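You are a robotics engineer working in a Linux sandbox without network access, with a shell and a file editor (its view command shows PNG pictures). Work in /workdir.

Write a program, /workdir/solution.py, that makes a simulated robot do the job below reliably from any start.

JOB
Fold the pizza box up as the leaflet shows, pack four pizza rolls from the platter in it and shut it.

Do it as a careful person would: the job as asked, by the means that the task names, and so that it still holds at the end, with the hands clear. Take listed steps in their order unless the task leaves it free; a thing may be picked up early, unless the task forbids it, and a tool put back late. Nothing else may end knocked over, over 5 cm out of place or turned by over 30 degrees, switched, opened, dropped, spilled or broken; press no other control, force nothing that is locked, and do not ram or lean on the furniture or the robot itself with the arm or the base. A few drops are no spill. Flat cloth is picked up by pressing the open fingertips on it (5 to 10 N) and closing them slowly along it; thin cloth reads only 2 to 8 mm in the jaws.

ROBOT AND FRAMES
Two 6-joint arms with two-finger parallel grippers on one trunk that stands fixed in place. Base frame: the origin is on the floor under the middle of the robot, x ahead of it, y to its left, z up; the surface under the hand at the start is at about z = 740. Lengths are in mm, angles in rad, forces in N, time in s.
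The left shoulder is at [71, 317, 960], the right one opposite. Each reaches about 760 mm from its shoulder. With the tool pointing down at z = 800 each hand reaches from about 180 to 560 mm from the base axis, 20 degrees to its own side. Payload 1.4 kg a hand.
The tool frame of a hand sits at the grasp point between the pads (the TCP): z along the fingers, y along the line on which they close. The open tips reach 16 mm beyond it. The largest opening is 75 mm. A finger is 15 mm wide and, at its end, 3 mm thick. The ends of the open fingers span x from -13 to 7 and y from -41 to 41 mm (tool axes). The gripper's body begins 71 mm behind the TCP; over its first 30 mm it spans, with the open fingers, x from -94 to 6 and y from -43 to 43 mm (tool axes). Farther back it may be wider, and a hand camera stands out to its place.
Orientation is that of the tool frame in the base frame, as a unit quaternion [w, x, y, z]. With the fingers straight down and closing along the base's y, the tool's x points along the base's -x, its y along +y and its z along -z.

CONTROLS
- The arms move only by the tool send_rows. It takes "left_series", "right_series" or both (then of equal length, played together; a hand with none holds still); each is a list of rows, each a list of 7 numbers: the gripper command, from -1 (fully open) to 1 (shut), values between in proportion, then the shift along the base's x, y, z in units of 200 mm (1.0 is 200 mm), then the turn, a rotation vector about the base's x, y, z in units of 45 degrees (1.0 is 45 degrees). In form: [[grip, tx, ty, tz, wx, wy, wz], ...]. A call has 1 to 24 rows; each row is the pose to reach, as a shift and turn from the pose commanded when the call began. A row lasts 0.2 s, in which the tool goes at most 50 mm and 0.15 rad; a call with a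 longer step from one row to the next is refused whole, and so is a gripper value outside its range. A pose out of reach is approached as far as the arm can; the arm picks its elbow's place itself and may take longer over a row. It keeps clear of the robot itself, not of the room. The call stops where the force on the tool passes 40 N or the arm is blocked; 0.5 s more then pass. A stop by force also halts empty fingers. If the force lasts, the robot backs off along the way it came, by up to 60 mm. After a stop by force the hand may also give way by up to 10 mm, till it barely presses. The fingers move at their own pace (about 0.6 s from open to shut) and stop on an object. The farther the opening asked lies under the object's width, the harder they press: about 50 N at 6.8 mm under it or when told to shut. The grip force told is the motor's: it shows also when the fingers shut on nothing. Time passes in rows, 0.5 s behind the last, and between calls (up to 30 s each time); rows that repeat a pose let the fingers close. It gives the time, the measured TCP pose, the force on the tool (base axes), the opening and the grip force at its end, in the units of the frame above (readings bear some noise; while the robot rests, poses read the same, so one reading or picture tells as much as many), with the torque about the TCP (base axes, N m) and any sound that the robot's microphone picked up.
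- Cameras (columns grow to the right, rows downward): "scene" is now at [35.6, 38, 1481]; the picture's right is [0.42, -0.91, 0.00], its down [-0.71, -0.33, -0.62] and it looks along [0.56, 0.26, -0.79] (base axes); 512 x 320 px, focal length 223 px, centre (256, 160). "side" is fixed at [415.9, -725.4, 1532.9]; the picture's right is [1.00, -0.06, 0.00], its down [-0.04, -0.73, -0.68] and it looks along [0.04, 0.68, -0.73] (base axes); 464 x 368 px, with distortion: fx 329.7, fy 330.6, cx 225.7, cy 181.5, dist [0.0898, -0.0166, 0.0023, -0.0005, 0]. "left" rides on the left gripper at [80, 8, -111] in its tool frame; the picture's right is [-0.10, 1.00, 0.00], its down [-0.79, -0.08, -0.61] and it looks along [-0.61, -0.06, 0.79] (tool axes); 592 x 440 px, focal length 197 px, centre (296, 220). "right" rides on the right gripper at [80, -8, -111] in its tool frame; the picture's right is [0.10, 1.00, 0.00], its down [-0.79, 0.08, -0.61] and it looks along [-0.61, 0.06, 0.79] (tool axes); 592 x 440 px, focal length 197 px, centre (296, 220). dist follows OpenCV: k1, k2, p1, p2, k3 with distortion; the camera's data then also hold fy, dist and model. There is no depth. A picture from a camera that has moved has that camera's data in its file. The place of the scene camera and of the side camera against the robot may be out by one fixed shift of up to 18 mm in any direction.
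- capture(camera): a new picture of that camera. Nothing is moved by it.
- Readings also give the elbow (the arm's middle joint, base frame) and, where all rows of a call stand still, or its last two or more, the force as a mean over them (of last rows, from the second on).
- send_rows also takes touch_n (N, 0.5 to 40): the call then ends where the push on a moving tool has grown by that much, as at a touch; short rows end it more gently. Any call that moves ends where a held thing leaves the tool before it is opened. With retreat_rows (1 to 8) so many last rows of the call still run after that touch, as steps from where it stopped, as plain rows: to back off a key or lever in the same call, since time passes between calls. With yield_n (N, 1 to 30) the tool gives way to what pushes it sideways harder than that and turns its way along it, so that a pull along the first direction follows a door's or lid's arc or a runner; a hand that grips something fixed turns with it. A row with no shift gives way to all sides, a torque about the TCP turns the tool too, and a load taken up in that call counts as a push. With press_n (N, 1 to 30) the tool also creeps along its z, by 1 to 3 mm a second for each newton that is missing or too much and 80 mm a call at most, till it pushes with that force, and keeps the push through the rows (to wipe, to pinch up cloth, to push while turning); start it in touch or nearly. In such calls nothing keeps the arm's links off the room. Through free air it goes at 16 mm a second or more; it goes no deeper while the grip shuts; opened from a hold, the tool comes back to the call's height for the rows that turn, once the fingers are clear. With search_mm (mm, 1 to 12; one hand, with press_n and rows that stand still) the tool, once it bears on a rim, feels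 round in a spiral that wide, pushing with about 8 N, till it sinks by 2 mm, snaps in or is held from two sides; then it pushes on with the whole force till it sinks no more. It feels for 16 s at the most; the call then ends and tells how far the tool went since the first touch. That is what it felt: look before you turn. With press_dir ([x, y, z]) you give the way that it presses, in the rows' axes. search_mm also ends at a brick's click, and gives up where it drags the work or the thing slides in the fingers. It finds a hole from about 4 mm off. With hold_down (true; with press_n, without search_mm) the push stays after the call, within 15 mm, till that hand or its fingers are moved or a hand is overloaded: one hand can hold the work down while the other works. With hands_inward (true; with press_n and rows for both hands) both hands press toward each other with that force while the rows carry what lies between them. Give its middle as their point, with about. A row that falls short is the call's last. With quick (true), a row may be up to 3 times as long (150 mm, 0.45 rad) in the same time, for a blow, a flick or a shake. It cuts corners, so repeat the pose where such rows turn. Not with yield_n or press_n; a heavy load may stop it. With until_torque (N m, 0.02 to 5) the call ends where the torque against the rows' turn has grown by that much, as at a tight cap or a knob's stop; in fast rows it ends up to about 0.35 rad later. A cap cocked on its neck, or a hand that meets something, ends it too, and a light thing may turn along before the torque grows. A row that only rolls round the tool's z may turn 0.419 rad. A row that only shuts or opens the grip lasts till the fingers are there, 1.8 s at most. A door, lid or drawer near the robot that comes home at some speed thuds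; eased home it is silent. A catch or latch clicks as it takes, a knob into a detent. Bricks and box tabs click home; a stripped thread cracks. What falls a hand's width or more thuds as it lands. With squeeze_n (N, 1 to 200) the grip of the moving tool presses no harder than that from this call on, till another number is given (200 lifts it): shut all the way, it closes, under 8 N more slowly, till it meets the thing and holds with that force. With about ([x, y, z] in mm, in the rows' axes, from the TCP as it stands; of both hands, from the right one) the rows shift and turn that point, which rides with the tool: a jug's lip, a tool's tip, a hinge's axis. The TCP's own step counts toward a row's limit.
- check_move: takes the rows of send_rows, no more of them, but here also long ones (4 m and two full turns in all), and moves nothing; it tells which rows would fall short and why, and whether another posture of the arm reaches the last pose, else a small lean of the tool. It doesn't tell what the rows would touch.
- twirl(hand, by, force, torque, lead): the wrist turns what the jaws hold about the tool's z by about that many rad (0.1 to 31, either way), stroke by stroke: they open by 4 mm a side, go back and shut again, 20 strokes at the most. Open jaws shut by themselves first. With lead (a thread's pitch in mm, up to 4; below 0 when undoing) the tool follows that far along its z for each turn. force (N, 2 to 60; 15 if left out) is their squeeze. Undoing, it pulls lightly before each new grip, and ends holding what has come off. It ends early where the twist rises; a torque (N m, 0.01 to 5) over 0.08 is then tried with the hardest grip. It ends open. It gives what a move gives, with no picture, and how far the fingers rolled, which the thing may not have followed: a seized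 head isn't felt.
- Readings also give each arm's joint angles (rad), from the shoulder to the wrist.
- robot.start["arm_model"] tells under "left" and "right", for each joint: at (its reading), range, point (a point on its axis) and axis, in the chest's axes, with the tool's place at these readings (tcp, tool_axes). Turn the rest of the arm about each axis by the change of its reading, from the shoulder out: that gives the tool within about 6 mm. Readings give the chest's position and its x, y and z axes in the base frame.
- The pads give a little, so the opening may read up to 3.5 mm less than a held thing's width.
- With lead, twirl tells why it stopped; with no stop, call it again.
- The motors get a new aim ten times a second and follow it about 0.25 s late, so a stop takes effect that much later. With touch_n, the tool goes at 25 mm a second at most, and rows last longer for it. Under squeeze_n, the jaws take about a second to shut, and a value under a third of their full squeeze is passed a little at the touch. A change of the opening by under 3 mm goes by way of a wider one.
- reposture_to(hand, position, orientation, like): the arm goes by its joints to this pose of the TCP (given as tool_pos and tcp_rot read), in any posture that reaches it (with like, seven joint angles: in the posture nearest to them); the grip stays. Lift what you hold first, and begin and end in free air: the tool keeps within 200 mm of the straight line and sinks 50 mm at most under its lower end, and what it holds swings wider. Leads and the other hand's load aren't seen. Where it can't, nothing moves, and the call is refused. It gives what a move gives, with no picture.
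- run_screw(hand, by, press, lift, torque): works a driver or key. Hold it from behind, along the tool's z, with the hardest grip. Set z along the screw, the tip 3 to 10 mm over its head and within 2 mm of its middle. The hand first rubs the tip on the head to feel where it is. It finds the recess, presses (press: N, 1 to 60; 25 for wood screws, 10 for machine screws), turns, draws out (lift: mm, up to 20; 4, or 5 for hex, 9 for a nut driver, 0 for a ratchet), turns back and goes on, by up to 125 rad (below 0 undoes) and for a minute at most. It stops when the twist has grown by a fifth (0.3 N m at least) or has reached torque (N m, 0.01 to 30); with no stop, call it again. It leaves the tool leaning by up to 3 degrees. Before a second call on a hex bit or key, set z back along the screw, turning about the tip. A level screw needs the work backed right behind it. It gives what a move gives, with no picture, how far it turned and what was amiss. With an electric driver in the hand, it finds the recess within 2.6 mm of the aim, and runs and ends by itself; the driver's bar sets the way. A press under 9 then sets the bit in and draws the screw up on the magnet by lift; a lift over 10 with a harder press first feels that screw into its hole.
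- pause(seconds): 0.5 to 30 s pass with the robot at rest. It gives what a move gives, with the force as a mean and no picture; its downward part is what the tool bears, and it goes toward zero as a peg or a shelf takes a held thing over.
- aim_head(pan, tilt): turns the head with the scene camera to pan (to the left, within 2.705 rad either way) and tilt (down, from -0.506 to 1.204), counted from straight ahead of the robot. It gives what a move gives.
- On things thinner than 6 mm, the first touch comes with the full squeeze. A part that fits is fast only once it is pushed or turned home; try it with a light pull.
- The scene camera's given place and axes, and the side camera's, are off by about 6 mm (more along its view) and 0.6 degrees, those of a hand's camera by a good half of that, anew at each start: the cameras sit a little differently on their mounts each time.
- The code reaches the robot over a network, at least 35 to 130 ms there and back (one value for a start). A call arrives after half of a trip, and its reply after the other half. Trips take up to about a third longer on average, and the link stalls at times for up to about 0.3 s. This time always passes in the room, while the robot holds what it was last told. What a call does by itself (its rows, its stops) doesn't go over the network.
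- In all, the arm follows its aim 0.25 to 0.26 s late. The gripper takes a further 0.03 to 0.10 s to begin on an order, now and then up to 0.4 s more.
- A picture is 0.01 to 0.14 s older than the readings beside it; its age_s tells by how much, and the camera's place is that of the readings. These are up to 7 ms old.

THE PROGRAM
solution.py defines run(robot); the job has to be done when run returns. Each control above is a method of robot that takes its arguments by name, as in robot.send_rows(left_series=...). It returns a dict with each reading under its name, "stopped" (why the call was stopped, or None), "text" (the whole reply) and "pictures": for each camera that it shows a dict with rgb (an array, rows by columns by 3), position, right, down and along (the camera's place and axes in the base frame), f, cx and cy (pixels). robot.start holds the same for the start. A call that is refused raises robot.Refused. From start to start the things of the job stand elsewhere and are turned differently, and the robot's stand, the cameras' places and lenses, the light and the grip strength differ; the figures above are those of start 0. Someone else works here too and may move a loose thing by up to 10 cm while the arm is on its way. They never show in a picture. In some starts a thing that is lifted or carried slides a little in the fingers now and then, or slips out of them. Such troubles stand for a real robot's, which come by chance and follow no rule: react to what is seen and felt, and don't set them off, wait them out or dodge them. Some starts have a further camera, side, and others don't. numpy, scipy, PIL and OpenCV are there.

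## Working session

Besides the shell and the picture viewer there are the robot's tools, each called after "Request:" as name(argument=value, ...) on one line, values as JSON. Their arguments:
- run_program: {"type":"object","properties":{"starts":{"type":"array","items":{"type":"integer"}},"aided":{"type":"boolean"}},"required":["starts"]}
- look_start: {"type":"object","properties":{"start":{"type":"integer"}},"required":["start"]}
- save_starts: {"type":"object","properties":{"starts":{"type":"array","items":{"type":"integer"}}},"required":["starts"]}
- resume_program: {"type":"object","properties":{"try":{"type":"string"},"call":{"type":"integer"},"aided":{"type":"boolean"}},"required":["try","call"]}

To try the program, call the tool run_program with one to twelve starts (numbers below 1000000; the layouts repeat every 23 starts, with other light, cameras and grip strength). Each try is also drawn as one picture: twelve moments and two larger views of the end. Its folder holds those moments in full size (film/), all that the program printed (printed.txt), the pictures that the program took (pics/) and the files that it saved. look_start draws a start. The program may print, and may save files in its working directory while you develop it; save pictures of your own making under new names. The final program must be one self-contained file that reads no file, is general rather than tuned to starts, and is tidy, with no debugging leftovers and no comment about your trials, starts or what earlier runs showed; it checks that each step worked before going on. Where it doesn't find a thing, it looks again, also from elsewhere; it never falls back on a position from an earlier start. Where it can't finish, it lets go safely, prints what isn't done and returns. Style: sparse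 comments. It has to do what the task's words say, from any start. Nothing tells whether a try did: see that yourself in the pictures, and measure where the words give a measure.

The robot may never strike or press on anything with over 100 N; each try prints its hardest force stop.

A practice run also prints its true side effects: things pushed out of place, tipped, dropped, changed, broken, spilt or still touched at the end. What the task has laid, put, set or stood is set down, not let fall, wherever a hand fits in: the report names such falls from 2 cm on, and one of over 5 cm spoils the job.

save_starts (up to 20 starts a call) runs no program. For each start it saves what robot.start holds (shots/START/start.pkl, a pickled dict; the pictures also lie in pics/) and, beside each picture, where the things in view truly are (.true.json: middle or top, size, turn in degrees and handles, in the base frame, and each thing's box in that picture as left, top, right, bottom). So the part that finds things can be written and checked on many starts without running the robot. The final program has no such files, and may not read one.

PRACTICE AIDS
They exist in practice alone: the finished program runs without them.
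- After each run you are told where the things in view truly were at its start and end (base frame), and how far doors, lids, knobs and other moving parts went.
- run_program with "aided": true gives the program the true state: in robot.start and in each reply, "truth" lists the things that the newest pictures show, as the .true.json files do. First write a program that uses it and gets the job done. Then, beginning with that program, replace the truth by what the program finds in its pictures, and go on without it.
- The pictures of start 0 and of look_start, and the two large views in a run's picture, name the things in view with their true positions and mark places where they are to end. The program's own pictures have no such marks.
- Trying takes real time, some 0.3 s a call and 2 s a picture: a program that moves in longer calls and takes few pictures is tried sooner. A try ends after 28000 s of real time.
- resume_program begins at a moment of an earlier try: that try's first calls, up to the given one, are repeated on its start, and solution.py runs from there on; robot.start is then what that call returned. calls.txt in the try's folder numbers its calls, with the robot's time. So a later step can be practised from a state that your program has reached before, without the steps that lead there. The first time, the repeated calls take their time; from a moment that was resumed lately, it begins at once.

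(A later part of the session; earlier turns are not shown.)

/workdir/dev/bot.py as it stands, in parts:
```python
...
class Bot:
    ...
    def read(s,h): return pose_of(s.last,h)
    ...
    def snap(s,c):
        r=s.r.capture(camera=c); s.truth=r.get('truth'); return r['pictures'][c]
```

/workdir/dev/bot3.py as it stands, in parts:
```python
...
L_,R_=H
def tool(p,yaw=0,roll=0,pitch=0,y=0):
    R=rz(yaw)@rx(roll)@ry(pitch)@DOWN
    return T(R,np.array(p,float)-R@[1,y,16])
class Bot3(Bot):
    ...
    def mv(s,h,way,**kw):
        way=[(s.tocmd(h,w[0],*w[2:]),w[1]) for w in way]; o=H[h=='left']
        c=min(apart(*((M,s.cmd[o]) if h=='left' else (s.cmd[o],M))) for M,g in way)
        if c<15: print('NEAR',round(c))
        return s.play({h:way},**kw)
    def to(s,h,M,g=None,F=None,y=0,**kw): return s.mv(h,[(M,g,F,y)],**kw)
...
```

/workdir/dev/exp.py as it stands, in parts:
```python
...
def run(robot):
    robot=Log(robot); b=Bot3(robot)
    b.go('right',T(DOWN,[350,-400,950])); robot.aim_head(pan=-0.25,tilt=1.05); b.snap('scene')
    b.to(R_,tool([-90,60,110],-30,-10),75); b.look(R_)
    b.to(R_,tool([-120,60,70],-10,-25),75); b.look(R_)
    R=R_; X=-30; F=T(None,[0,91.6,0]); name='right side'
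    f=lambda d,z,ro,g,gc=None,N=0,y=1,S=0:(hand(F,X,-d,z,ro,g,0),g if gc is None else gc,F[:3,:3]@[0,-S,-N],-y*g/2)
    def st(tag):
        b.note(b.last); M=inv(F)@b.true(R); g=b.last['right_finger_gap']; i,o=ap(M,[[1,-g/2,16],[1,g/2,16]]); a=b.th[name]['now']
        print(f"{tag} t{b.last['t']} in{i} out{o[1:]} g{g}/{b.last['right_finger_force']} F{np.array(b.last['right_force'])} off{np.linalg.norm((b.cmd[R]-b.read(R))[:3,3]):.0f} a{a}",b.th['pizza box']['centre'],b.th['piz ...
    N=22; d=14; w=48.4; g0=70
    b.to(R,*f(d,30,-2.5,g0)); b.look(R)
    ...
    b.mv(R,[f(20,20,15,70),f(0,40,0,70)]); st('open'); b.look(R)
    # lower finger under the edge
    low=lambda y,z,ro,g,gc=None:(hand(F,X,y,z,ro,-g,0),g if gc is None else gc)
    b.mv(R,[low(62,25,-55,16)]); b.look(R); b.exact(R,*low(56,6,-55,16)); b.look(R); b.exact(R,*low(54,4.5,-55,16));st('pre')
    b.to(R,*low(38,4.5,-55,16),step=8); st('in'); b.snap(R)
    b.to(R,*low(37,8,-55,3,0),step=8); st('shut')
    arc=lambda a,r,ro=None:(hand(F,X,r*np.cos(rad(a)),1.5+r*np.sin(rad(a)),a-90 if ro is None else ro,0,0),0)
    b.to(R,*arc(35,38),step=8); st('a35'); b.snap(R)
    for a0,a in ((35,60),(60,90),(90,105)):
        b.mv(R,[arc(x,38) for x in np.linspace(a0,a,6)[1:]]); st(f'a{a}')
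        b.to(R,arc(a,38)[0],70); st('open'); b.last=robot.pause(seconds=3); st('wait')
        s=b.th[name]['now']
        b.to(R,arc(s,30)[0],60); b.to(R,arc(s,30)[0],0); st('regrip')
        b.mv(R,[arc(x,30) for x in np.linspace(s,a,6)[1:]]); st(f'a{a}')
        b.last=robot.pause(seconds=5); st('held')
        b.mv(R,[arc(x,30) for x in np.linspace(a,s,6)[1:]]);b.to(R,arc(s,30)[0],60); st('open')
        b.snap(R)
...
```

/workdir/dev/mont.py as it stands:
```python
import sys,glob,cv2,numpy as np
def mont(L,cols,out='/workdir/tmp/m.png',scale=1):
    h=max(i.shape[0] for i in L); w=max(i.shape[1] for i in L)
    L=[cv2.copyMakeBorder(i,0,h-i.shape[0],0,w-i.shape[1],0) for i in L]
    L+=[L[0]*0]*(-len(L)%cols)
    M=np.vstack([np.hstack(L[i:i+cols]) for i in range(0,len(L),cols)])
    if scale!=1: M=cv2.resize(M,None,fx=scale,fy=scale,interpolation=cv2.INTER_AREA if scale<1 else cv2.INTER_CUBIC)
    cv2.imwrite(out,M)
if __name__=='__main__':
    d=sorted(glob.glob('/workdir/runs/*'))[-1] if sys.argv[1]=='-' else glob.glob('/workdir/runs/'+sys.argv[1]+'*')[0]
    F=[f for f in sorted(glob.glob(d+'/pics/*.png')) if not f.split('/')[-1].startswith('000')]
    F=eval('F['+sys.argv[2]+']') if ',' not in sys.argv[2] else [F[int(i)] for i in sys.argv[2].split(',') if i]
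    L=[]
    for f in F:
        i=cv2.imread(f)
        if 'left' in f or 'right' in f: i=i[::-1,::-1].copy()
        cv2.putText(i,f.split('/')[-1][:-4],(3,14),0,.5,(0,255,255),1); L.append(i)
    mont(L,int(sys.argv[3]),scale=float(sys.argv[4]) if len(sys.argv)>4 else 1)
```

Request:
run_program(starts=[7], aided=true)

```text
start 7: the program ran to its end; ended at 113 s after 72 calls; force stops 0; side effects: none; picture: runs/018_start7/film.png
truly, at the start (base frame, mm): pizza box middle [534.0, -105.0, 741.0], turned 173.0 degrees; pizza roll middle [468.0, 192.0, 754.0], turned -20.0 degrees; pizza box inside top [533.0, -107.0, 743.0], turned 173.0 degrees; pizza roll middle [561.0, 176.0, 754.0], turned 140.0 degrees; pizza roll middle [575.0, 261.0, 754.0], turned 60.0 degrees; pizza roll middle [482.0, 276.0, 754.0], turned -100.0 degrees; platter middle [521.0, 226.0, 745.0], turned -100.0 degrees; pizza box right front ear middle [434.0, 31.0, 741.0], turned to -0.0 degrees (shut 90.0, open 0.0); pizza box right side middle [419.0, -91.0, 741.0], turned to 0.0 degrees (shut 90.0, open 0.0); pizza box right back ear middle [404.0, -210.0, 741.0], turned to 0.0 degrees (shut 90.0, open 0.0); pizza box inner wall middle [556.0, 68.0, 741.0], turned to 0.0 degrees (shut 90.0, open 0.0); pizza box wall top middle [552.0, 42.0, 741.0], turned to -0.0 degrees (shut 90.0, open 0.0); pizza box front wall middle [549.0, 14.0, 741.0], turned to -0.0 degrees (shut 90.0, open 0.0); pizza box right lid wing middle [399.0, -330.0, 741.0], turned to 0.0 degrees (shut 90.0, open 0.0); pizza box back wall middle [519.0, -225.0, 741.0], turned to -0.0 degrees (shut 90.0, open 0.0); pizza box lid middle [504.0, -340.0, 741.0], turned to 0.0 degrees (shut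 90.0, open 0.0)
truly, at the end (base frame, mm): pizza box middle [563.0, -111.0, 742.0], turned 171.0 degrees; pizza roll middle [468.0, 192.0, 754.0], turned -20.0 degrees; pizza box inside top [563.0, -113.0, 743.0], turned 171.0 degrees; pizza roll middle [561.0, 176.0, 754.0], turned 140.0 degrees; pizza roll middle [575.0, 261.0, 754.0], turned 60.0 degrees; pizza roll middle [482.0, 276.0, 754.0], turned -100.0 degrees; pizza box right side middle [450.0, -94.0, 749.0], turned to 17.4 degrees (shut 90.0, open 0.0); pizza box right back ear middle [432.0, -213.0, 749.0], turned to -0.0 degrees (shut 90.0, open 0.0); pizza box back wall middle [545.0, -231.0, 742.0], turned to -0.0 degrees (shut 90.0, open 0.0); pizza box right front ear middle [469.0, 27.0, 749.0], turned to -0.1 degrees (shut 90.0, open 0.0); pizza box front wall middle [582.0, 8.0, 742.0], turned to 0.0 degrees (shut 90.0, open 0.0); pizza box wall top middle [586.0, 35.0, 742.0], turned to -0.0 degrees (shut 90.0, open 0.0); pizza box right lid wing middle [422.0, -332.0, 741.0], turned to 0.0 degrees (shut 90.0, open 0.0); pizza box left side middle [678.0, -129.0, 742.0], turned to 1.3 degrees (shut 90.0, open 0.0); pizza box inner wall middle [590.0, 62.0, 742.0], turned to -0.0 degrees (shut 90.0, open 0.0); pizza box lid middle [527.0, -345.0, 741.0], turned to 0.0 degrees (shut 90.0, open 0.0)
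truly, parts that move: pizza box right front ear turns from 90 (shut) to 0 (open) degrees: -0 at the start, -0.1 to -0 on the way, -0.1 at the end; pizza box right side turns from 90 (shut) to 0 (open) degrees: 0 at the start, 0 to 44.4 on the way, 17.4 at the end; pizza box right back ear turns from 90 (shut) to 0 (open) degrees: 0 at the start, 0 to 0.1 on the way, -0 at the end; pizza box inner wall turns from 90 (shut) to 0 (open) degrees: 0 at the start, 0 to 0 on the way, -0 at the end; pizza box wall top turns from 90 (shut) to 0 (open) degrees: -0 at the start, -0 to -0 on the way, -0 at the end; pizza box front wall turns from 90 (shut) to 0 (open) degrees: -0 at the start, -0 to -0 on the way, 0 at the end; pizza box right lid wing turns from 90 (shut) to 0 (open) degrees: 0 at the start, 0 to 0 on the way, 0 at the end; pizza box back wall turns from 90 (shut) to 0 (open) degrees: -0 at the start, -0.1 to 0.3 on the way, -0 at the end
```

```bash
cd /workdir; cat $(ls -d runs/* | tail -1)/out.txt; python3 dev/mont.py - 4: 3 .7
```

```text
NO EYE
look 1 right (298, 0.91, 1.2) [-4.6 -0.8 -4.5]
look 2 right (249, 0.87, 3.2) [-0.8  0.   3.6]
look 3 right (211, 0.95, 8.2) [-1.  -1.6  3.6]
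z t12.7 in[-28.1 -10.    0.4] out[59.9 -1.6] g69.9/0.0 F[-0.1 -0.7 20.5] off68 a0.1 [534.0, -105.0, 741.0] 0
g t14.1 in[-30.7 -10.9   0.7] out[49.2 -1.6] g60.2/11.9 F[-6.3  0.9 20.7] off52 a0.1 [532.0, -105.0, 741.0] 0
ro5 t15.2 in[-30.5 -11.2  -0.2] out[48.4  4.8] g59.9/10.0 F[-6.7 -0.2 20.2] off51 a9.1 [532.0, -105.0, 741.0] 0
ro12 t16.7 in[-30.8 -12.4  -0.5] out[45.8 11.6] g59.4/14.6 F[-5.8  0.9 20.6] off53 a18.2 [532.0, -105.0, 741.0] 0
ro18 t17.7 in[-30.7 -13.2  -0.8] out[42.7 16.8] g58.6/10.8 F[-7.7 -0.1 20.1] off60 a25.9 [532.0, -105.0, 741.0] 0
open t18.6 in[-30.8 -12.1   2.6] out[53.5 25.2] g69.4/0.0 F[1.2 1.6 5.2] off16 a6.4 [532.0, -105.0, 741.0] 0
open t19.8 in[-28.8   0.2  39. ] out[69.9 39.3] g69.7/0.0 F[ 5.2  3.5 -1.7] off2 a6.4 [532.0, -105.0, 741.0] 0
look 4 right (214, 0.95, 0.8) [ 0.1  1.4 -0.2]
look 5 right (185, 0.77, 2.6) [-0.3  0.8 -3.5]
look 6 right (167, 0.75, 1.6) [ 1.5 -0.4 -0.6]
pre t27.4 in[-30.   43.8  18. ] out[53.   4.7] g16.2/0.0 F[-0.6  0.5  1.2] off2 a6.4 [532.0, -105.0, 741.0] 0
in t28.5 in[-30.4  30.7  18. ] out[40.   4.7] g16.2/0.1 F[-0.8 -0.2  0.1] off3 a6.5 [538.0, -106.0, 742.0] 0
shut t29.9 in[-29.6  33.5  16.3] out[35.2 13.8] g3.0/55.3 F[0.6 0.  3.5] off7 a17.4 [541.0, -108.0, 741.0] 0
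a35 t30.8 in[-29.9  31.2  26.9] out[32.7 24.7] g2.7/54.9 F[ 1.2  1.2 -3.9] off4 a19.7 [542.0, -108.0, 745.0] 2
a60 t32.5 in[-30.3  12.5  38.8] out[14.8 37.3] g2.7/55.0 F[-1.6 -0.1 -2.6] off7 a44.4 [550.0, -109.0, 744.0] 2
open t33.6 in[-29.6 -12.7  53.1] out[47.5 17.5] g69.9/0.1 F[-0.2 -0.1  1.9] off3 a17.4 [558.0, -111.0, 742.0] 0
wait t37.1 in[-29.6 -12.7  53. ] out[47.5 17.4] g69.9/0.1 F[-0.8 -0.8  0.6] off3 a17.4 [558.0, -111.0, 742.0] 0
   > 38.9 ["right hand out of reach, approached as far as the arm can: row 6 (row 6: the arm would meet the robot's body; short by 6.0 mm and 0.105 rad)"]
   > 40.2 ["right hand out of reach, approached as far as the arm can: row 1 (row 1: the arm would meet the robot's body; short by 23.0 mm and 0.052 rad)"]
regrip t40.2 in[-30.1  27.1  17.6] out[27.1 17.6] g0.0/37.7 F[-0.2 -0.2  1.6] off0 a17.4 [558.0, -111.0, 742.0] 0
a60 t42.5 in[-34.7  16.9  18.4] out[16.9 18.4] g0.0/37.6 F[-1.4 -2.1 -1.6] off9 a17.4 [563.0, -111.0, 742.0] 0
held t48.1 in[-34.4  16.8  18.5] out[16.8 18.5] g0.0/37.4 F[-0.5 -1.1 -0.7] off8 a17.4 [563.0, -111.0, 742.0] 0
   > 50.7 ["right hand out of reach, approached as far as the arm can: row 10 (row 10: the arm would meet the robot's body; short by 5.0 mm and 0.105 rad)"]
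   > 51.9 ["right hand out of reach, approached as far as the arm can: row 1 (row 1: the arm would meet the robot's body; short by 4.0 mm and 0.122 rad)"]
open t51.9 in[-32.8   8.8  58.9] out[27.9  3. ] g59.1/0.0 F[ 0.9 -0.3  5.9] off0 a17.4 [563.0, -111.0, 742.0] 0
   > 52.8 ["right hand out of reach, approached as far as the arm can: row 1 (row 1: the arm would meet the robot's body; short by 28.0 mm and 0.052 rad)"]
   > 54.0 ["right hand out of reach, approached as far as the arm can: row 1 (row 1: the arm would meet the robot's body; short by 29.0 mm and 0.052 rad)"]
a90 t58.2 in[-33.2   1.   39.6] out[ 1.  39.6] g0.0/38.2 F[-8.4 -3.6  1.3] off2 a17.4 [563.0, -111.0, 742.0] 0
open t60.7 in[-32.5 -33.7  39.6] out[36.5 39.9] g70.2/0.0 F[1.5 0.4 0.8] off2 a17.4 [563.0, -111.0, 742.0] 0
wait t64.2 in[-32.5 -33.6  39.6] out[36.6 39.9] g70.2/0.0 F[ 1.5  0.7 -0.6] off2 a17.4 [563.0, -111.0, 742.0] 0
   > 66.8 ["right hand out of reach, approached as far as the arm can: row 10 (row 10: the arm would meet the robot's body; short by 5.0 mm and 0.105 rad)"]
   > 68.1 ["right hand out of reach, approached as far as the arm can: row 1 (row 1: the arm would meet the robot's body; short by 21.0 mm and 0.052 rad)"]
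regrip t68.1 in[-36.5  26.4  11.4] out[26.4 11.4] g0.0/42.5 F[-0.7 -0.1 -0.4] off0 a17.4 [563.0, -111.0, 742.0] 0
a90 t70.6 in[-28.7   0.5  29.6] out[ 0.5 29.6] g0.0/42.8 F[-7.2 -3.8  1.4] off3 a17.4 [563.0, -111.0, 742.0] 0
held t76.2 in[-28.6   0.1  29.9] out[ 0.1 29.9] g0.0/42.6 F[-2.6 -0.9  0.8] off3 a17.4 [563.0, -111.0, 742.0] 0
   > 78.7 ["right hand out of reach, approached as far as the arm can: row 10 (row 10: the arm would meet the robot's body; short by 6.0 mm and 0.105 rad)"]
   > 79.5 ["right hand out of reach, approached as far as the arm can: row 1 (row 1: the arm would meet the robot's body; short by 8.0 mm and 0.122 rad)"]
open t79.5 in[-28.8  10.8  58.9] out[30.9  3.3] g59.1/0.1 F[-0.3 -0.5  6.2] off0 a17.4 [563.0, -111.0, 742.0] 0
   > 80.3 ["right hand out of reach, approached as far as the arm can: row 1 (row 1: the arm would meet the robot's body; short by 26.0 mm and 0.07 rad)"]
   > 81.6 ["right hand out of reach, approached as far as the arm can: row 1 (row 1: the arm would meet the robot's body; short by 26.0 mm and 0.07 rad)"]
a105 t85.7 in[-27.8 -10.2  32.9] out[-10.2  32.9] g0.0/38.5 F[-3.4 -1.6  0. ] off5 a17.4 [563.0, -111.0, 742.0] 0
open t86.9 in[-28.1 -43.5  23.6] out[24.  41.9] g69.9/0.1 F[ 1.8  0.7 -0.2] off5 a17.4 [563.0, -111.0, 742.0] 0
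wait t90.4 in[-27.8 -43.3  23.5] out[24.1 41.8] g69.9/0.2 F[-1.9 -0.5  0.9] off6 a17.4 [563.0, -111.0, 742.0] 0
   > 93.4 ["right hand out of reach, approached as far as the arm can: row 12 (row 12: the arm would meet the robot's body; short by 5.0 mm and 0.105 rad)"]
   > 94.7 ["right hand out of reach, approached as far as the arm can: row 1 (row 1: the arm would meet the robot's body; short by 22.0 mm and 0.052 rad)"]
regrip t94.7 in[-27.8  25.5   8.5] out[25.5  8.5] g0.0/39.4 F[-1.   0.5  1.1] off0 a17.4 [563.0, -111.0, 742.0] 0
a105 t98.0 in[-33.3  -7.6  26.5] out[-7.6 26.5] g0.0/39.1 F[-7.7 -3.4  0.5] off3 a17.4 [563.0, -111.0, 742.0] 0
held t103.6 in[-33.3  -7.8  26.7] out[-7.8 26.7] g0.0/39.3 F[-2.8 -1.   0.8] off3 a17.4 [563.0, -111.0, 742.0] 0
   > 107.2 ["right hand out of reach, approached as far as the arm can: row 15 (row 15: the arm would meet the robot's body; short by 4.0 mm and 0.105 rad)"]
   > 107.9 ["right hand out of reach, approached as far as the arm can: row 1 (row 1: the arm would meet the robot's body; short by 2.0 mm and 0.122 rad)"]
open t107.9 in[-33.5  10.3  58.7] out[30.3  3.1] g59.1/0.0 F[ 0.  -0.6  5.6] off0 a17.4 [563.0, -111.0, 742.0] 0
   > 108.7 ["right hand out of reach, approached as far as the arm can: row 1 (row 1: the arm would meet the robot's body; short by 28.0 mm and 0.07 rad)"]
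   > 110.0 ["right hand out of reach, approached as far as the arm can: row 1 (row 1: the arm would meet the robot's body; short by 26.0 mm and 0.07 rad)"]
```

View /workdir/tmp/m.png

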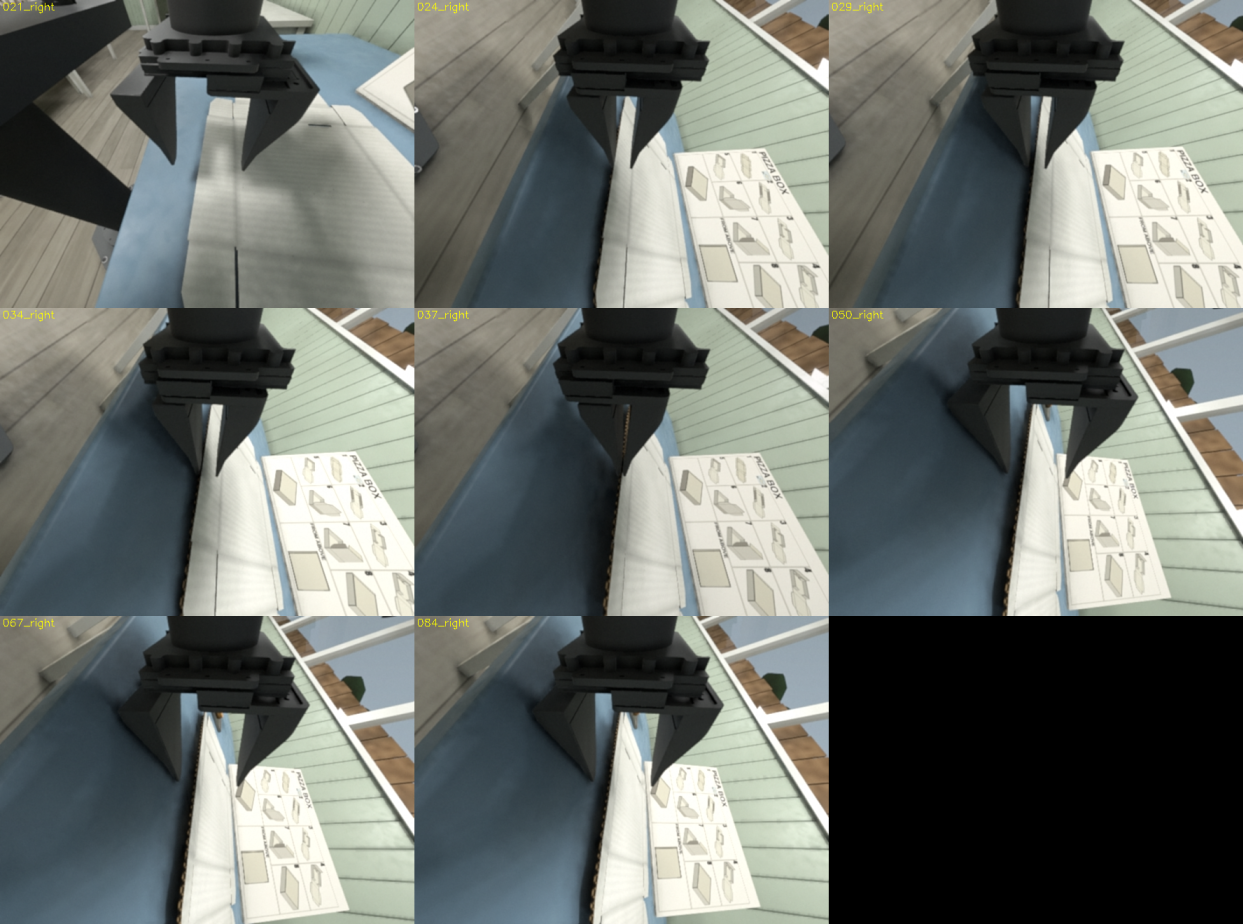

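```bash
cd /workdir; python3 - <<'E'
s=open('dev/exp.py').read()
i=s.index("    for a0,a in ((35,60)")
s=s[:i]+"""    b.mv(R,[arc(x,38) for x in np.linspace(35,80,8)[1:]]); st(f'a80'); b.snap(R)
    # carry closer
    x0=b.e.x[:3].copy(); b.e.x[:3]=[400,-230,x0[2]]
    b.to(R,*arc(80,38),step=20); st('carried')
    for a0,a in ((80,100),(100,120),(120,140),(140,155)):
        b.mv(R,[arc(x,38) for x in np.linspace(a0,a,5)[1:]]); st(f'a{a}')
    b.snap(R); b.last=robot.pause(seconds=3); st('held')
    for a0,a in ((155,120),(120,100),(100,80)):
        b.mv(R,[arc(x,38) for x in np.linspace(a0,a,5)[1:]]); st(f'a{a}')
    b.to(R,arc(80,38)[0],70); st('open'); b.last=robot.pause(seconds=3); st('wait');b.last=robot.pause(seconds=20); st('wait')
    b.to(R,arc(80,90)[0],70); b.snap(R); b.snap('scene')
"""
s=s.replace("b.to(R_,tool([-90,60,110],-30,-10),75)","b.to(R_,tool([-90,20,80],-30,-10),75)")
open('dev/exp.py','w').write(s)
E
```

```text
(no output)
```

Request:
run_program(starts=[7], aided=true)

```text
start 7: the program crashed; ended at 39 s after 39 calls; force stops 0; side effects: pizza box right side is still touched; picture: runs/019_start7/film.png
truly, at the start (base frame, mm): pizza box middle [534.0, -105.0, 741.0], turned 173.0 degrees; pizza roll middle [468.0, 192.0, 754.0], turned -20.0 degrees; pizza box inside top [533.0, -107.0, 743.0], turned 173.0 degrees; pizza roll middle [561.0, 176.0, 754.0], turned 140.0 degrees; pizza roll middle [575.0, 261.0, 754.0], turned 60.0 degrees; pizza roll middle [482.0, 276.0, 754.0], turned -100.0 degrees; platter middle [521.0, 226.0, 745.0], turned -100.0 degrees; pizza box right front ear middle [434.0, 31.0, 741.0], turned to -0.0 degrees (shut 90.0, open 0.0); pizza box right side middle [419.0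, -91.0, 741.0], turned to 0.0 degrees (shut 90.0, open 0.0); pizza box right back ear middle [404.0, -210.0, 741.0], turned to 0.0 degrees (shut 90.0, open 0.0); pizza box inner wall middle [556.0, 68.0, 741.0], turned to 0.0 degrees (shut 90.0, open 0.0); pizza box wall top middle [552.0, 42.0, 741.0], turned to -0.0 degrees (shut 90.0, open 0.0); pizza box front wall middle [549.0, 14.0, 741.0], turned to -0.0 degrees (shut 90.0, open 0.0); pizza box right lid wing middle [399.0, -330.0, 741.0], turned to 0.0 degrees (shut 90.0, open 0.0); pizza box back wall middle [519.0, -225.0, 741.0], turned to -0.0 degrees (shut 90.0, open 0.0); pizza box lid middle [504.0, -340.0, 741.0], turned to 0.0 degrees (shut 90.0, open 0.0)
truly, at the end (base frame, mm): pizza box middle [422.0, -225.0, 741.0], turned 173.0 degrees; pizza roll middle [468.0, 192.0, 754.0], turned -20.0 degrees; pizza box inside top [422.0, -227.0, 743.0], turned 173.0 degrees; pizza roll middle [561.0, 176.0, 754.0], turned 140.0 degrees; pizza roll middle [575.0, 261.0, 754.0], turned 60.0 degrees; pizza roll middle [482.0, 276.0, 754.0], turned -100.0 degrees; pizza box right side middle [340.0, -216.0, 764.0], turned to 111.8 degrees (shut 90.0, open 0.0); pizza box right back ear middle [326.0, -335.0, 764.0], turned to 0.2 degrees (shut 90.0, open 0.0); pizza box back wall middle [408.0, -345.0, 741.0], turned to 0.0 degrees (shut 90.0, open 0.0); pizza box right front ear middle [354.0, -94.0, 764.0], turned to -0.0 degrees (shut 90.0, open 0.0); pizza box front wall middle [436.0, -105.0, 742.0], turned to 0.1 degrees (shut 90.0, open 0.0); pizza box left side middle [537.0, -238.0, 742.0], turned to 1.1 degrees (shut 90.0, open 0.0); pizza box wall top middle [439.0, -78.0, 742.0], turned to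 -0.0 degrees (shut 90.0, open 0.0); pizza box left back ear middle [523.0, -358.0, 742.0], turned to 0.0 degrees (shut 90.0, open 0.0); pizza box right lid wing middle [289.0, -451.0, 742.0], turned to 0.0 degrees (shut 90.0, open 0.0); pizza box inner wall middle [442.0, -51.0, 742.0], turned to -0.0 degrees (shut 90.0, open 0.0)
truly, parts that move: pizza box right front ear turns from 90 (shut) to 0 (open) degrees: -0 at the start, -0 to -0 on the way, -0 at the end; pizza box right side turns from 90 (shut) to 0 (open) degrees: 0 at the start, 0 to 111.8 on the way, 111.8 at the end; pizza box right back ear turns from 90 (shut) to 0 (open) degrees: 0 at the start, 0 to 0.2 on the way, 0.2 at the end; pizza box inner wall turns from 90 (shut) to 0 (open) degrees: 0 at the start, 0 to 0 on the way, -0 at the end; pizza box wall top turns from 90 (shut) to 0 (open) degrees: -0 at the start, -0 to -0 on the way, -0 at the end; pizza box front wall turns from 90 (shut) to 0 (open) degrees: -0 at the start, -0 to 0.1 on the way, 0.1 at the end; pizza box right lid wing turns from 90 (shut) to 0 (open) degrees: 0 at the start, 0 to 0 on the way, 0 at the end; pizza box back wall turns from 90 (shut) to 0 (open) degrees: -0 at the start, -0 to 0.2 on the way, 0 at the end
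Traceback (most recent call last):
  File "/workdir/dev/exp.py", line 37, in run
    b.mv(R,[arc(x,38) for x in np.linspace(a0,a,5)[1:]]); st(f'a{a}')
    ~~~~^^^^^^^^^^^^^^^^^^^^^^^^^^^^^^^^^^^^^^^^^^^^^^^^
  File "/workdir/dev/bot3.py", line 28, in mv
    return s.play({h:way},**kw)
           ~~~~~~^^^^^^^^^^^^^^
  File "/workdir/dev/bot.py", line 41, in play
    if m<0: raise RuntimeError(f'REACH {h} {m:.3f}')
            ^^^^^^^^^^^^^^^^^^^^^^^^^^^^^^^^^^^^^^^^
RuntimeError: REACH right -0.044
```

```bash
cd /workdir; cat $(ls -d runs/* | tail -1)/out.txt; python3 dev/mont.py - 7: 3 .7
```

```text
NO EYE
look 1 right (280, 0.89, 1.6) [-4.5 -2.3 -4. ]
look 2 right (238, 0.84, 3.6) [-1.1  1.4  3.8]
look 3 right (216, 0.98, 6.1) [-0.9 -0.3  2.6]
z t14.2 in[-27.5 -10.5  -0. ] out[59.2 -1.8] g69.7/0.0 F[ 2.8  1.3 20.7] off68 a0.0 [534.0, -105.0, 741.0] 0
g t15.6 in[-29.6  -9.1   0.7] out[51.8 -1.4] g61.0/15.0 F[-1.3  2.3 20.8] off50 a0.0 [530.0, -105.0, 741.0] 0
ro5 t16.8 in[-29.8  -9.8  -0.3] out[50.4  5.2] g60.5/12.8 F[-5.3  0.3 20.3] off50 a9.2 [530.0, -105.0, 741.0] 0
ro12 t17.7 in[-29.9 -10.6  -1. ] out[47.8 11.9] g59.9/9.2 F[-8.3 -0.9 20.2] off53 a19.0 [530.0, -105.0, 741.0] 0
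ro18 t19.2 in[-30.1 -11.8  -1.2] out[44.4 17.2] g59.1/12.4 F[-4.8  1.1 19.7] off60 a26.8 [530.0, -105.0, 741.0] 0
open t20.4 in[-29.6  -9.5   2.3] out[56.4 25.6] g69.9/0.1 F[-9.9 -4.   5.4] off16 a7.4 [530.0, -105.0, 741.0] 0
open t21.6 in[-28.9   2.1  38.6] out[72.  38.6] g69.9/0.1 F[ 5.4  4.3 -1.2] off3 a7.4 [530.0, -105.0, 741.0] 0
look 4 right (216, 0.96, 1.0) [ 0.2  1.3 -0.5]
look 5 right (180, 0.78, 2.8) [ 1.1 -0.1 -3.1]
look 6 right (182, 0.8, 0.7) [ 0.8 -0.5 -0.4]
pre t28.2 in[-29.6  45.1  18.2] out[53.9  5.6] g15.4/0.1 F[ 0.  -0.5  1.1] off2 a7.4 [530.0, -105.0, 741.0] 0
in t29.4 in[-29.7  30.5  17. ] out[39.4  4.4] g15.4/0.7 F[-1.3 -0.9  0.3] off1 a7.4 [534.0, -105.0, 742.0] 0
shut t30.7 in[-28.5  31.7  17.9] out[33.4 15.4] g3.0/54.9 F[0.5 0.3 0.7] off9 a20.5 [539.0, -107.0, 741.0] 0
a35 t31.6 in[-29.3  28.8  27.5] out[30.1 25.5] g2.4/54.8 F[ 0.6  1.  -0.5] off5 a23.9 [539.0, -107.0, 745.0] 2
a80 t33.9 in[-27.3  -1.7  44.4] out[ 0.7 43.9] g2.4/55.2 F[-7.4 -4.4  1.5] off10 a69.3 [546.0, -105.0, 744.0] 1
carried t36.3 in[-23.7  -6.8  44. ] out[-4.6 43.5] g2.2/55.3 F[2.2 2.1 1.1] off15 a72.0 [423.0, -225.0, 741.0] 0
a100 t37.7 in[-25.3 -19.1  44.1] out[-16.9  44.4] g2.2/55.1 F[-1.   1.1  1.4] off14 a91.8 [422.0, -225.0, 742.0] 0
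a120 t39.1 in[-25.1 -33.   39.6] out[-31.   40.6] g2.2/55.1 F[-3.  -0.6  3.7] off16 a111.8 [422.0, -225.0, 741.0] 0
```

View /workdir/tmp/m.png

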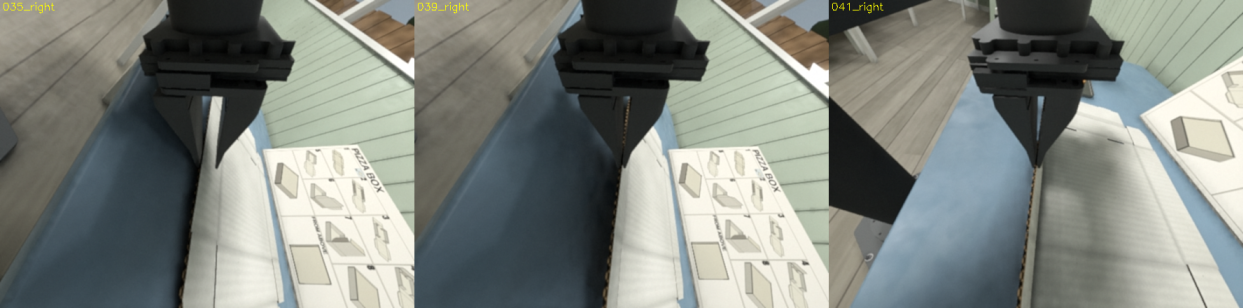

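```bash
cd /workdir; ls; ls dev runs | head -80; wc -l dev/*.py
```

```text
dev
pics
runs
shots
solution.py
start0
tmp
dev:
bot.py
bot2.py
bot3.py
calfit.py
est.py
exp.py
kin.py
mont.py
vis0.py

runs:
003_start0
004_start0
005_start0
006_start0
006_start14
007_start0
008_start0
009_start0
010_start0
011_start0
012_start0
013_start12
014_start12
015_start12
016_start12
017_start12
018_start7
019_start7
   58 dev/bot.py
   38 dev/bot2.py
   61 dev/bot3.py
   28 dev/calfit.py
  191 dev/est.py
   42 dev/exp.py
   65 dev/kin.py
   18 dev/mont.py
   58 dev/vis0.py
  559 total
```

```bash
cd /workdir; cat dev/kin.py dev/bot.py dev/bot3.py
```

```text
import numpy as np
from scipy.spatial.transform import Rotation as Rot
rad=np.radians
def unit(v):
    v=np.asarray(v,float); return v/np.linalg.norm(v)
def rotv(w):
    w=np.asarray(w,float); a=np.sqrt(w@w)
    if a<1e-12: return np.eye(3)
    x,y,z=w/a; K=np.array([[0,-z,y],[z,0,-x],[-y,x,0]])
    return np.eye(3)+np.sin(a)*K+(1-np.cos(a))*K@K
def logr(R): return Rot.from_matrix(R).as_rotvec()
def rx(a): return rotv([rad(a),0,0])
def ry(a): return rotv([0,rad(a),0])
def rz(a): return rotv([0,0,rad(a)])
def T(R=None,p=(0,0,0)):
    M=np.eye(4); M[:3,3]=p
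    if R is not None: M[:3,:3]=R
    return M
def inv(M): return T(M[:3,:3].T,-M[:3,:3].T@M[:3,3])
def ap(M,P): return np.asarray(P,float)@M[:3,:3].T+M[:3,3]
def about(p,w):
    R=rotv(w); p=np.asarray(p,float); return T(R,p-R@p)
DOWN=np.diag([-1.,1,-1])
J=[0,1,3,4,5,6]
class Chain:
    def __init__(s,start,h):
        m=start['arm_model'][h]; c=np.array(start['chest position'])
        s.q0=np.array(m['at'])[J]; s.lim=np.array(m['range'])[J]
        s.pt=np.array(m['point'])[J]+c; s.ax=np.array([unit(m['axis'][j]) for j in J])
        U,_,V=np.linalg.svd(np.array(m['tool_axes']).T)
        s.M=T(U@V,np.array(m['tcp'])+c)
    def fk(s,q,full=False):
        A=np.eye(4); P=[];W=[]
        for i in range(6):
            P.append(ap(A,s.pt[i])); W.append(A[:3,:3]@s.ax[i])
            A=A@about(s.pt[i],s.ax[i]*(q[i]-s.q0[i]))
        A=A@s.M
        return (A,np.array(P),np.array(W)) if full else A
def pose_of(r,h):
    q=r[h+'_tcp_rot']; return T(Rot.from_quat([*q[1:],q[0]]).as_matrix(),r[h+'_tool_pos'])

SIGN={'left':-1,'right':1}
LIM=np.array([[-2.583,3.019],[-1.535,2.059],[.035,3.054],[-1.535,1.535],[.035,3.106],[-2.059,2.059]])
L1,L2,A2=264.,np.hypot(245,60),np.arctan2(60,245)
def ik(h,M):
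    """joints and the least margin to a limit (rad); margin<0 where out of reach"""
    s=SIGN[h]; R=M[:3,:3]
    W=M[:3,3]+R@[-44,0,-166.3]-[60,-300*s,960]
    psi=np.arctan2(W[1],W[0])
    B=rotv([0,0,-psi])@R@DOWN
    al=np.arcsin(np.clip(-B[1,2],-1,1)); ph=np.arctan2(B[0,2],B[2,2]); be=np.arctan2(B[1,0],B[1,1])
    r=np.hypot(W[0],W[1])-20+74*np.sin(ph); z=W[2]+74*np.cos(ph)
    D=np.hypot(r,z); c=(D*D-L1*L1-L2*L2)/(2*L1*L2)
    e=np.arccos(np.clip(c,-1,1))
    q2=np.arctan2(r,z)-np.arctan2(L2*np.sin(e),L1+L2*np.cos(e))
    q3=e+A2
    q=np.array([s*psi,q2,q3,ph-q2-q3+np.pi,np.pi/2-s*al,-s*be])
    m=min((q-LIM[:,0]).min(),(LIM[:,1]-q).min(),(L1+L2-8-D)/100)
    return q,m
def fk(h,q,full=False):
    s=SIGN[h]; A=T(rotv([0,0,s*q[0]]),[60,-300*s,960]); F=[A]
    for p,w in(([20,0,0],[0,q[1],0]),([0,0,264],[0,q[2]-np.pi/2,0]),([245,0,60],[0,q[3]-np.pi/2,0]),([0,0,-74],[-s*(q[4]-np.pi/2),0,0]),([0,0,0],[0,0,-s*q[5]])):
        A=A@T(rotv(w),p); F.append(A)
    A=A@T(DOWN,[-44,0,-166.3])
    return (A,F) if full else A
import pickle, numpy as np, cv2
from kin import *
H=('left','right')
class Log:
    def __init__(s,robot):
        s.r=robot; s.start=robot.start; s.Refused=robot.Refused; s.f=open('log.pkl','wb'); s.n=0
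        s.put('start',{},robot.start)
    def put(s,name,kw,r):
        pickle.dump((name,kw,r),s.f); s.f.flush()
    def __getattr__(s,name):
        def f(**kw):
            r=getattr(s.r,name)(**kw); s.put(name,kw,r); s.n+=1; return r
        return f
def load(path):
    L=[]
    with open(path+'/log.pkl','rb') as f:
        while True:
            try: L.append(pickle.load(f))
            except EOFError: return L
def blend(A,B,t):
    return T(rotv(t*logr(B[:3,:3]@A[:3,:3].T))@A[:3,:3],A[:3,3]+t*(B[:3,3]-A[:3,3]))
class Bot:
    def __init__(s,robot):
        s.r=robot; s.last=robot.start
        s.cmd={h:pose_of(s.last,h) for h in H}; s.gap={h:s.last[h+'_finger_gap'] for h in H}
    def read(s,h): return pose_of(s.last,h)
    def rows(s,h,way,step,turn):
        A,g=s.cmd[h],s.gap[h]; out=[]
        for B,gb in way:
            gb=g if gb is None else gb
            n=int(max(np.linalg.norm(B[:3,3]-A[:3,3])/step,np.linalg.norm(logr(B[:3,:3]@A[:3,:3].T))/turn))+1
            out+=[(blend(A,B,k/n),gb) for k in range(1,n+1)]
            A,g=B,gb
        return out
    def play(s,ways,step=40,turn=.13,**kw):
        R={h:s.rows(h,w,step,turn) for h,w in ways.items()}
        n=max(map(len,R.values()))
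        for h in R:
            R[h]+=R[h][-1:]*(n-len(R[h]))
            m=min(ik(h,M)[1] for M,_ in R[h])
            if m<0: raise RuntimeError(f'REACH {h} {m:.3f}')
        size=-(-n//-(-n//23))
        for i in range(0,n,size):
            a={}
            for h in R:
                A=s.cmd[h]
                a[h+'_series']=[[float(np.clip(1-g/37.5,-1,1)),*map(float,(M[:3,3]-A[:3,3])/200),*map(float,logr(M[:3,:3]@A[:3,:3].T)/(np.pi/4))] for M,g in R[h][i:i+size]]
            r=s.last=s.r.send_rows(**a,**kw)
            for h in R: s.cmd[h],s.gap[h]=R[h][i:i+size][-1]
            extra=[l for l in r['text'].split('\n') if not l.startswith(('t:','left_','right_','chest','head','left joints','right joints','stops so'))]
            if extra: print('   >',r['t'],extra)
            if r['stopped'] or 'out of reach' in r['text']:
                for h in R: s.cmd[h]=s.read(h)
                return False
        return True
    def go(s,h,M,gap=None,**kw): return s.play({h:[(M,gap)]},**kw)
    def snap(s,c):
        r=s.r.capture(camera=c); s.truth=r.get('truth'); return r['pictures'][c]
from bot import *
from est import *
np.set_printoptions(precision=1,suppress=True,linewidth=220)
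SH={'right side':'nS','left side':'fS','right front ear':'nFE','left front ear':'fFE','right back ear':'nBE','left back ear':'fBE','front wall':'FW','wall top':'WT','inner wall':'IW','back wall':'BW','lid':'LID','right lid wing':'nW','left lid wing':'fW','lid flap':'FL'}
L_,R_=H
def tool(p,yaw=0,roll=0,pitch=0,y=0):
    R=rz(yaw)@rx(roll)@ry(pitch)@DOWN
    return T(R,np.array(p,float)-R@[1,y,16])
class Bot3(Bot):
    def __init__(s,robot):
        super().__init__(robot); s.th={}; s.note(robot.start); s.e=Est(robot.start); s.k=0
        b=s.th['pizza box']; s.e.x[:3]=[*b['centre'][:2],rad(b['yaw']-90)]; s.bias={h:np.zeros(3) for h in H}; s.eyed=set()
        s.out=open('out.txt','w',buffering=1); sys.stdout=s.out; s.tb=s.e.x[:3].copy()
    def note(s,r):
        s.fresh={t['name'].replace('pizza box ',''):t for t in r.get('truth',[])}; s.th.update(s.fresh)
    @property
    def B(s): return s.e.box()
    def true(s,h): return inv(s.B)@s.e.true(h,ik(h,s.read(h))[0])
    def tocmd(s,h,M,F=None,y=0):
        A=s.e.aim(h,s.B@T(None,s.bias[h])@M)
        if F is None: return A
        q=ik(h,A)[0]; _,pt,ax=axes(h,q)
        return fk(h,q+np.cross(ax,(ap(A,[1,y,16])-pt)/1000)@(s.B[:3,:3]@F)/[80,80,80,10,10,10])
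    def mv(s,h,way,**kw):
        way=[(s.tocmd(h,w[0],*w[2:]),w[1]) for w in way]; o=H[h=='left']
        c=min(apart(*((M,s.cmd[o]) if h=='left' else (s.cmd[o],M))) for M,g in way)
        if c<15: print('NEAR',round(c))
        return s.play({h:way},**kw)
    def to(s,h,M,g=None,F=None,y=0,**kw): return s.mv(h,[(M,g,F,y)],**kw)
    def exact(s,h,M,g=None,tol=1.,**kw):
        s.bias[h]=np.zeros(3)
        for k in range(4):
            s.to(h,M,g,**kw); err=(M-s.true(h))[:3,3]
            if np.linalg.norm(err)<tol or k==3: break
            s.bias[h]+=err*.8
    def look(s,h,cheat=True):
        p=s.snap(h); TC=inv(s.read(h))@camT(p)
        if h not in s.eyed:
            X=hand_eye(p,TC) if s.last[h+'_finger_gap']>74 else None
            s.e.TC[h]=TC if X is None else X
            if X is not None: s.eyed.add(h)
            else: print('NO EYE')
        if cheat:
            s.note({'truth':s.truth})
            for n,t in s.th.items():
                if n in SH and(abs(t['now'])>.5 or abs(s.e.ang(SH[n]))>.5): s.e.guess(SH[n],t['now'],1 if n in s.fresh else 10)
            b=s.th['pizza box']; tb=np.array([*b['centre'][:2],rad(b['yaw']-90)]); d=tb-s.tb; d[2]=(d[2]+np.pi)%(2*np.pi)-np.pi
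            if abs(d).max()>0: s.e.x[:3]+=d; s.e.shake(1,.6); s.tb=tb
        A=s.true(h); s.k+=1; r=s.e.update(h,ik(h,s.read(h))[0],p,f'o{s.k:02d}.png')
        print('look',s.k,h,r,(s.true(h)-A)[:3,3])
    def say(s,tag,h,y=0):
        s.note(s.last); M=s.true(h); b=s.th['pizza box']; g=s.last[h+'_finger_gap']
        e=Rot.from_matrix(M[:3,:3]@DOWN).as_euler('ZXY',degrees=True)
        print(f"{tag} t{s.last['t']} {h[0]} {ap(M,[1,y*g/2,16])} e{e.round()} F{(np.array(s.last[h+'_force'])@s.B[:3,:3]).round()} g{g}/{s.last[h+'_finger_force']:.0f} box{np.int_(b['centre'])},{b['yaw']:.0f},{b['tilt']}",' '.join(f"{SH[n]}={t['now']:.0f}" for n,t in s.fresh.items() if n in SH and abs(t['now'])>.6))
    def prep(s):
        s.go('right',T(DOWN,[350,-350,950])); s.r.aim_head(pan=-0.1,tilt=1.05); s.snap('scene')
        s.to(R_,tool([-60,0,110],-30),75); s.look(R_)
        s.to(R_,tool([-120,60,70],-10,-25),75); s.look(R_)
        s.to(R_,tool([-200,100,120],-60),75); s.look(R_)
        s.to(L_,tool([110,0,80],-140,0,-10),75); s.look(L_)
import sys
```

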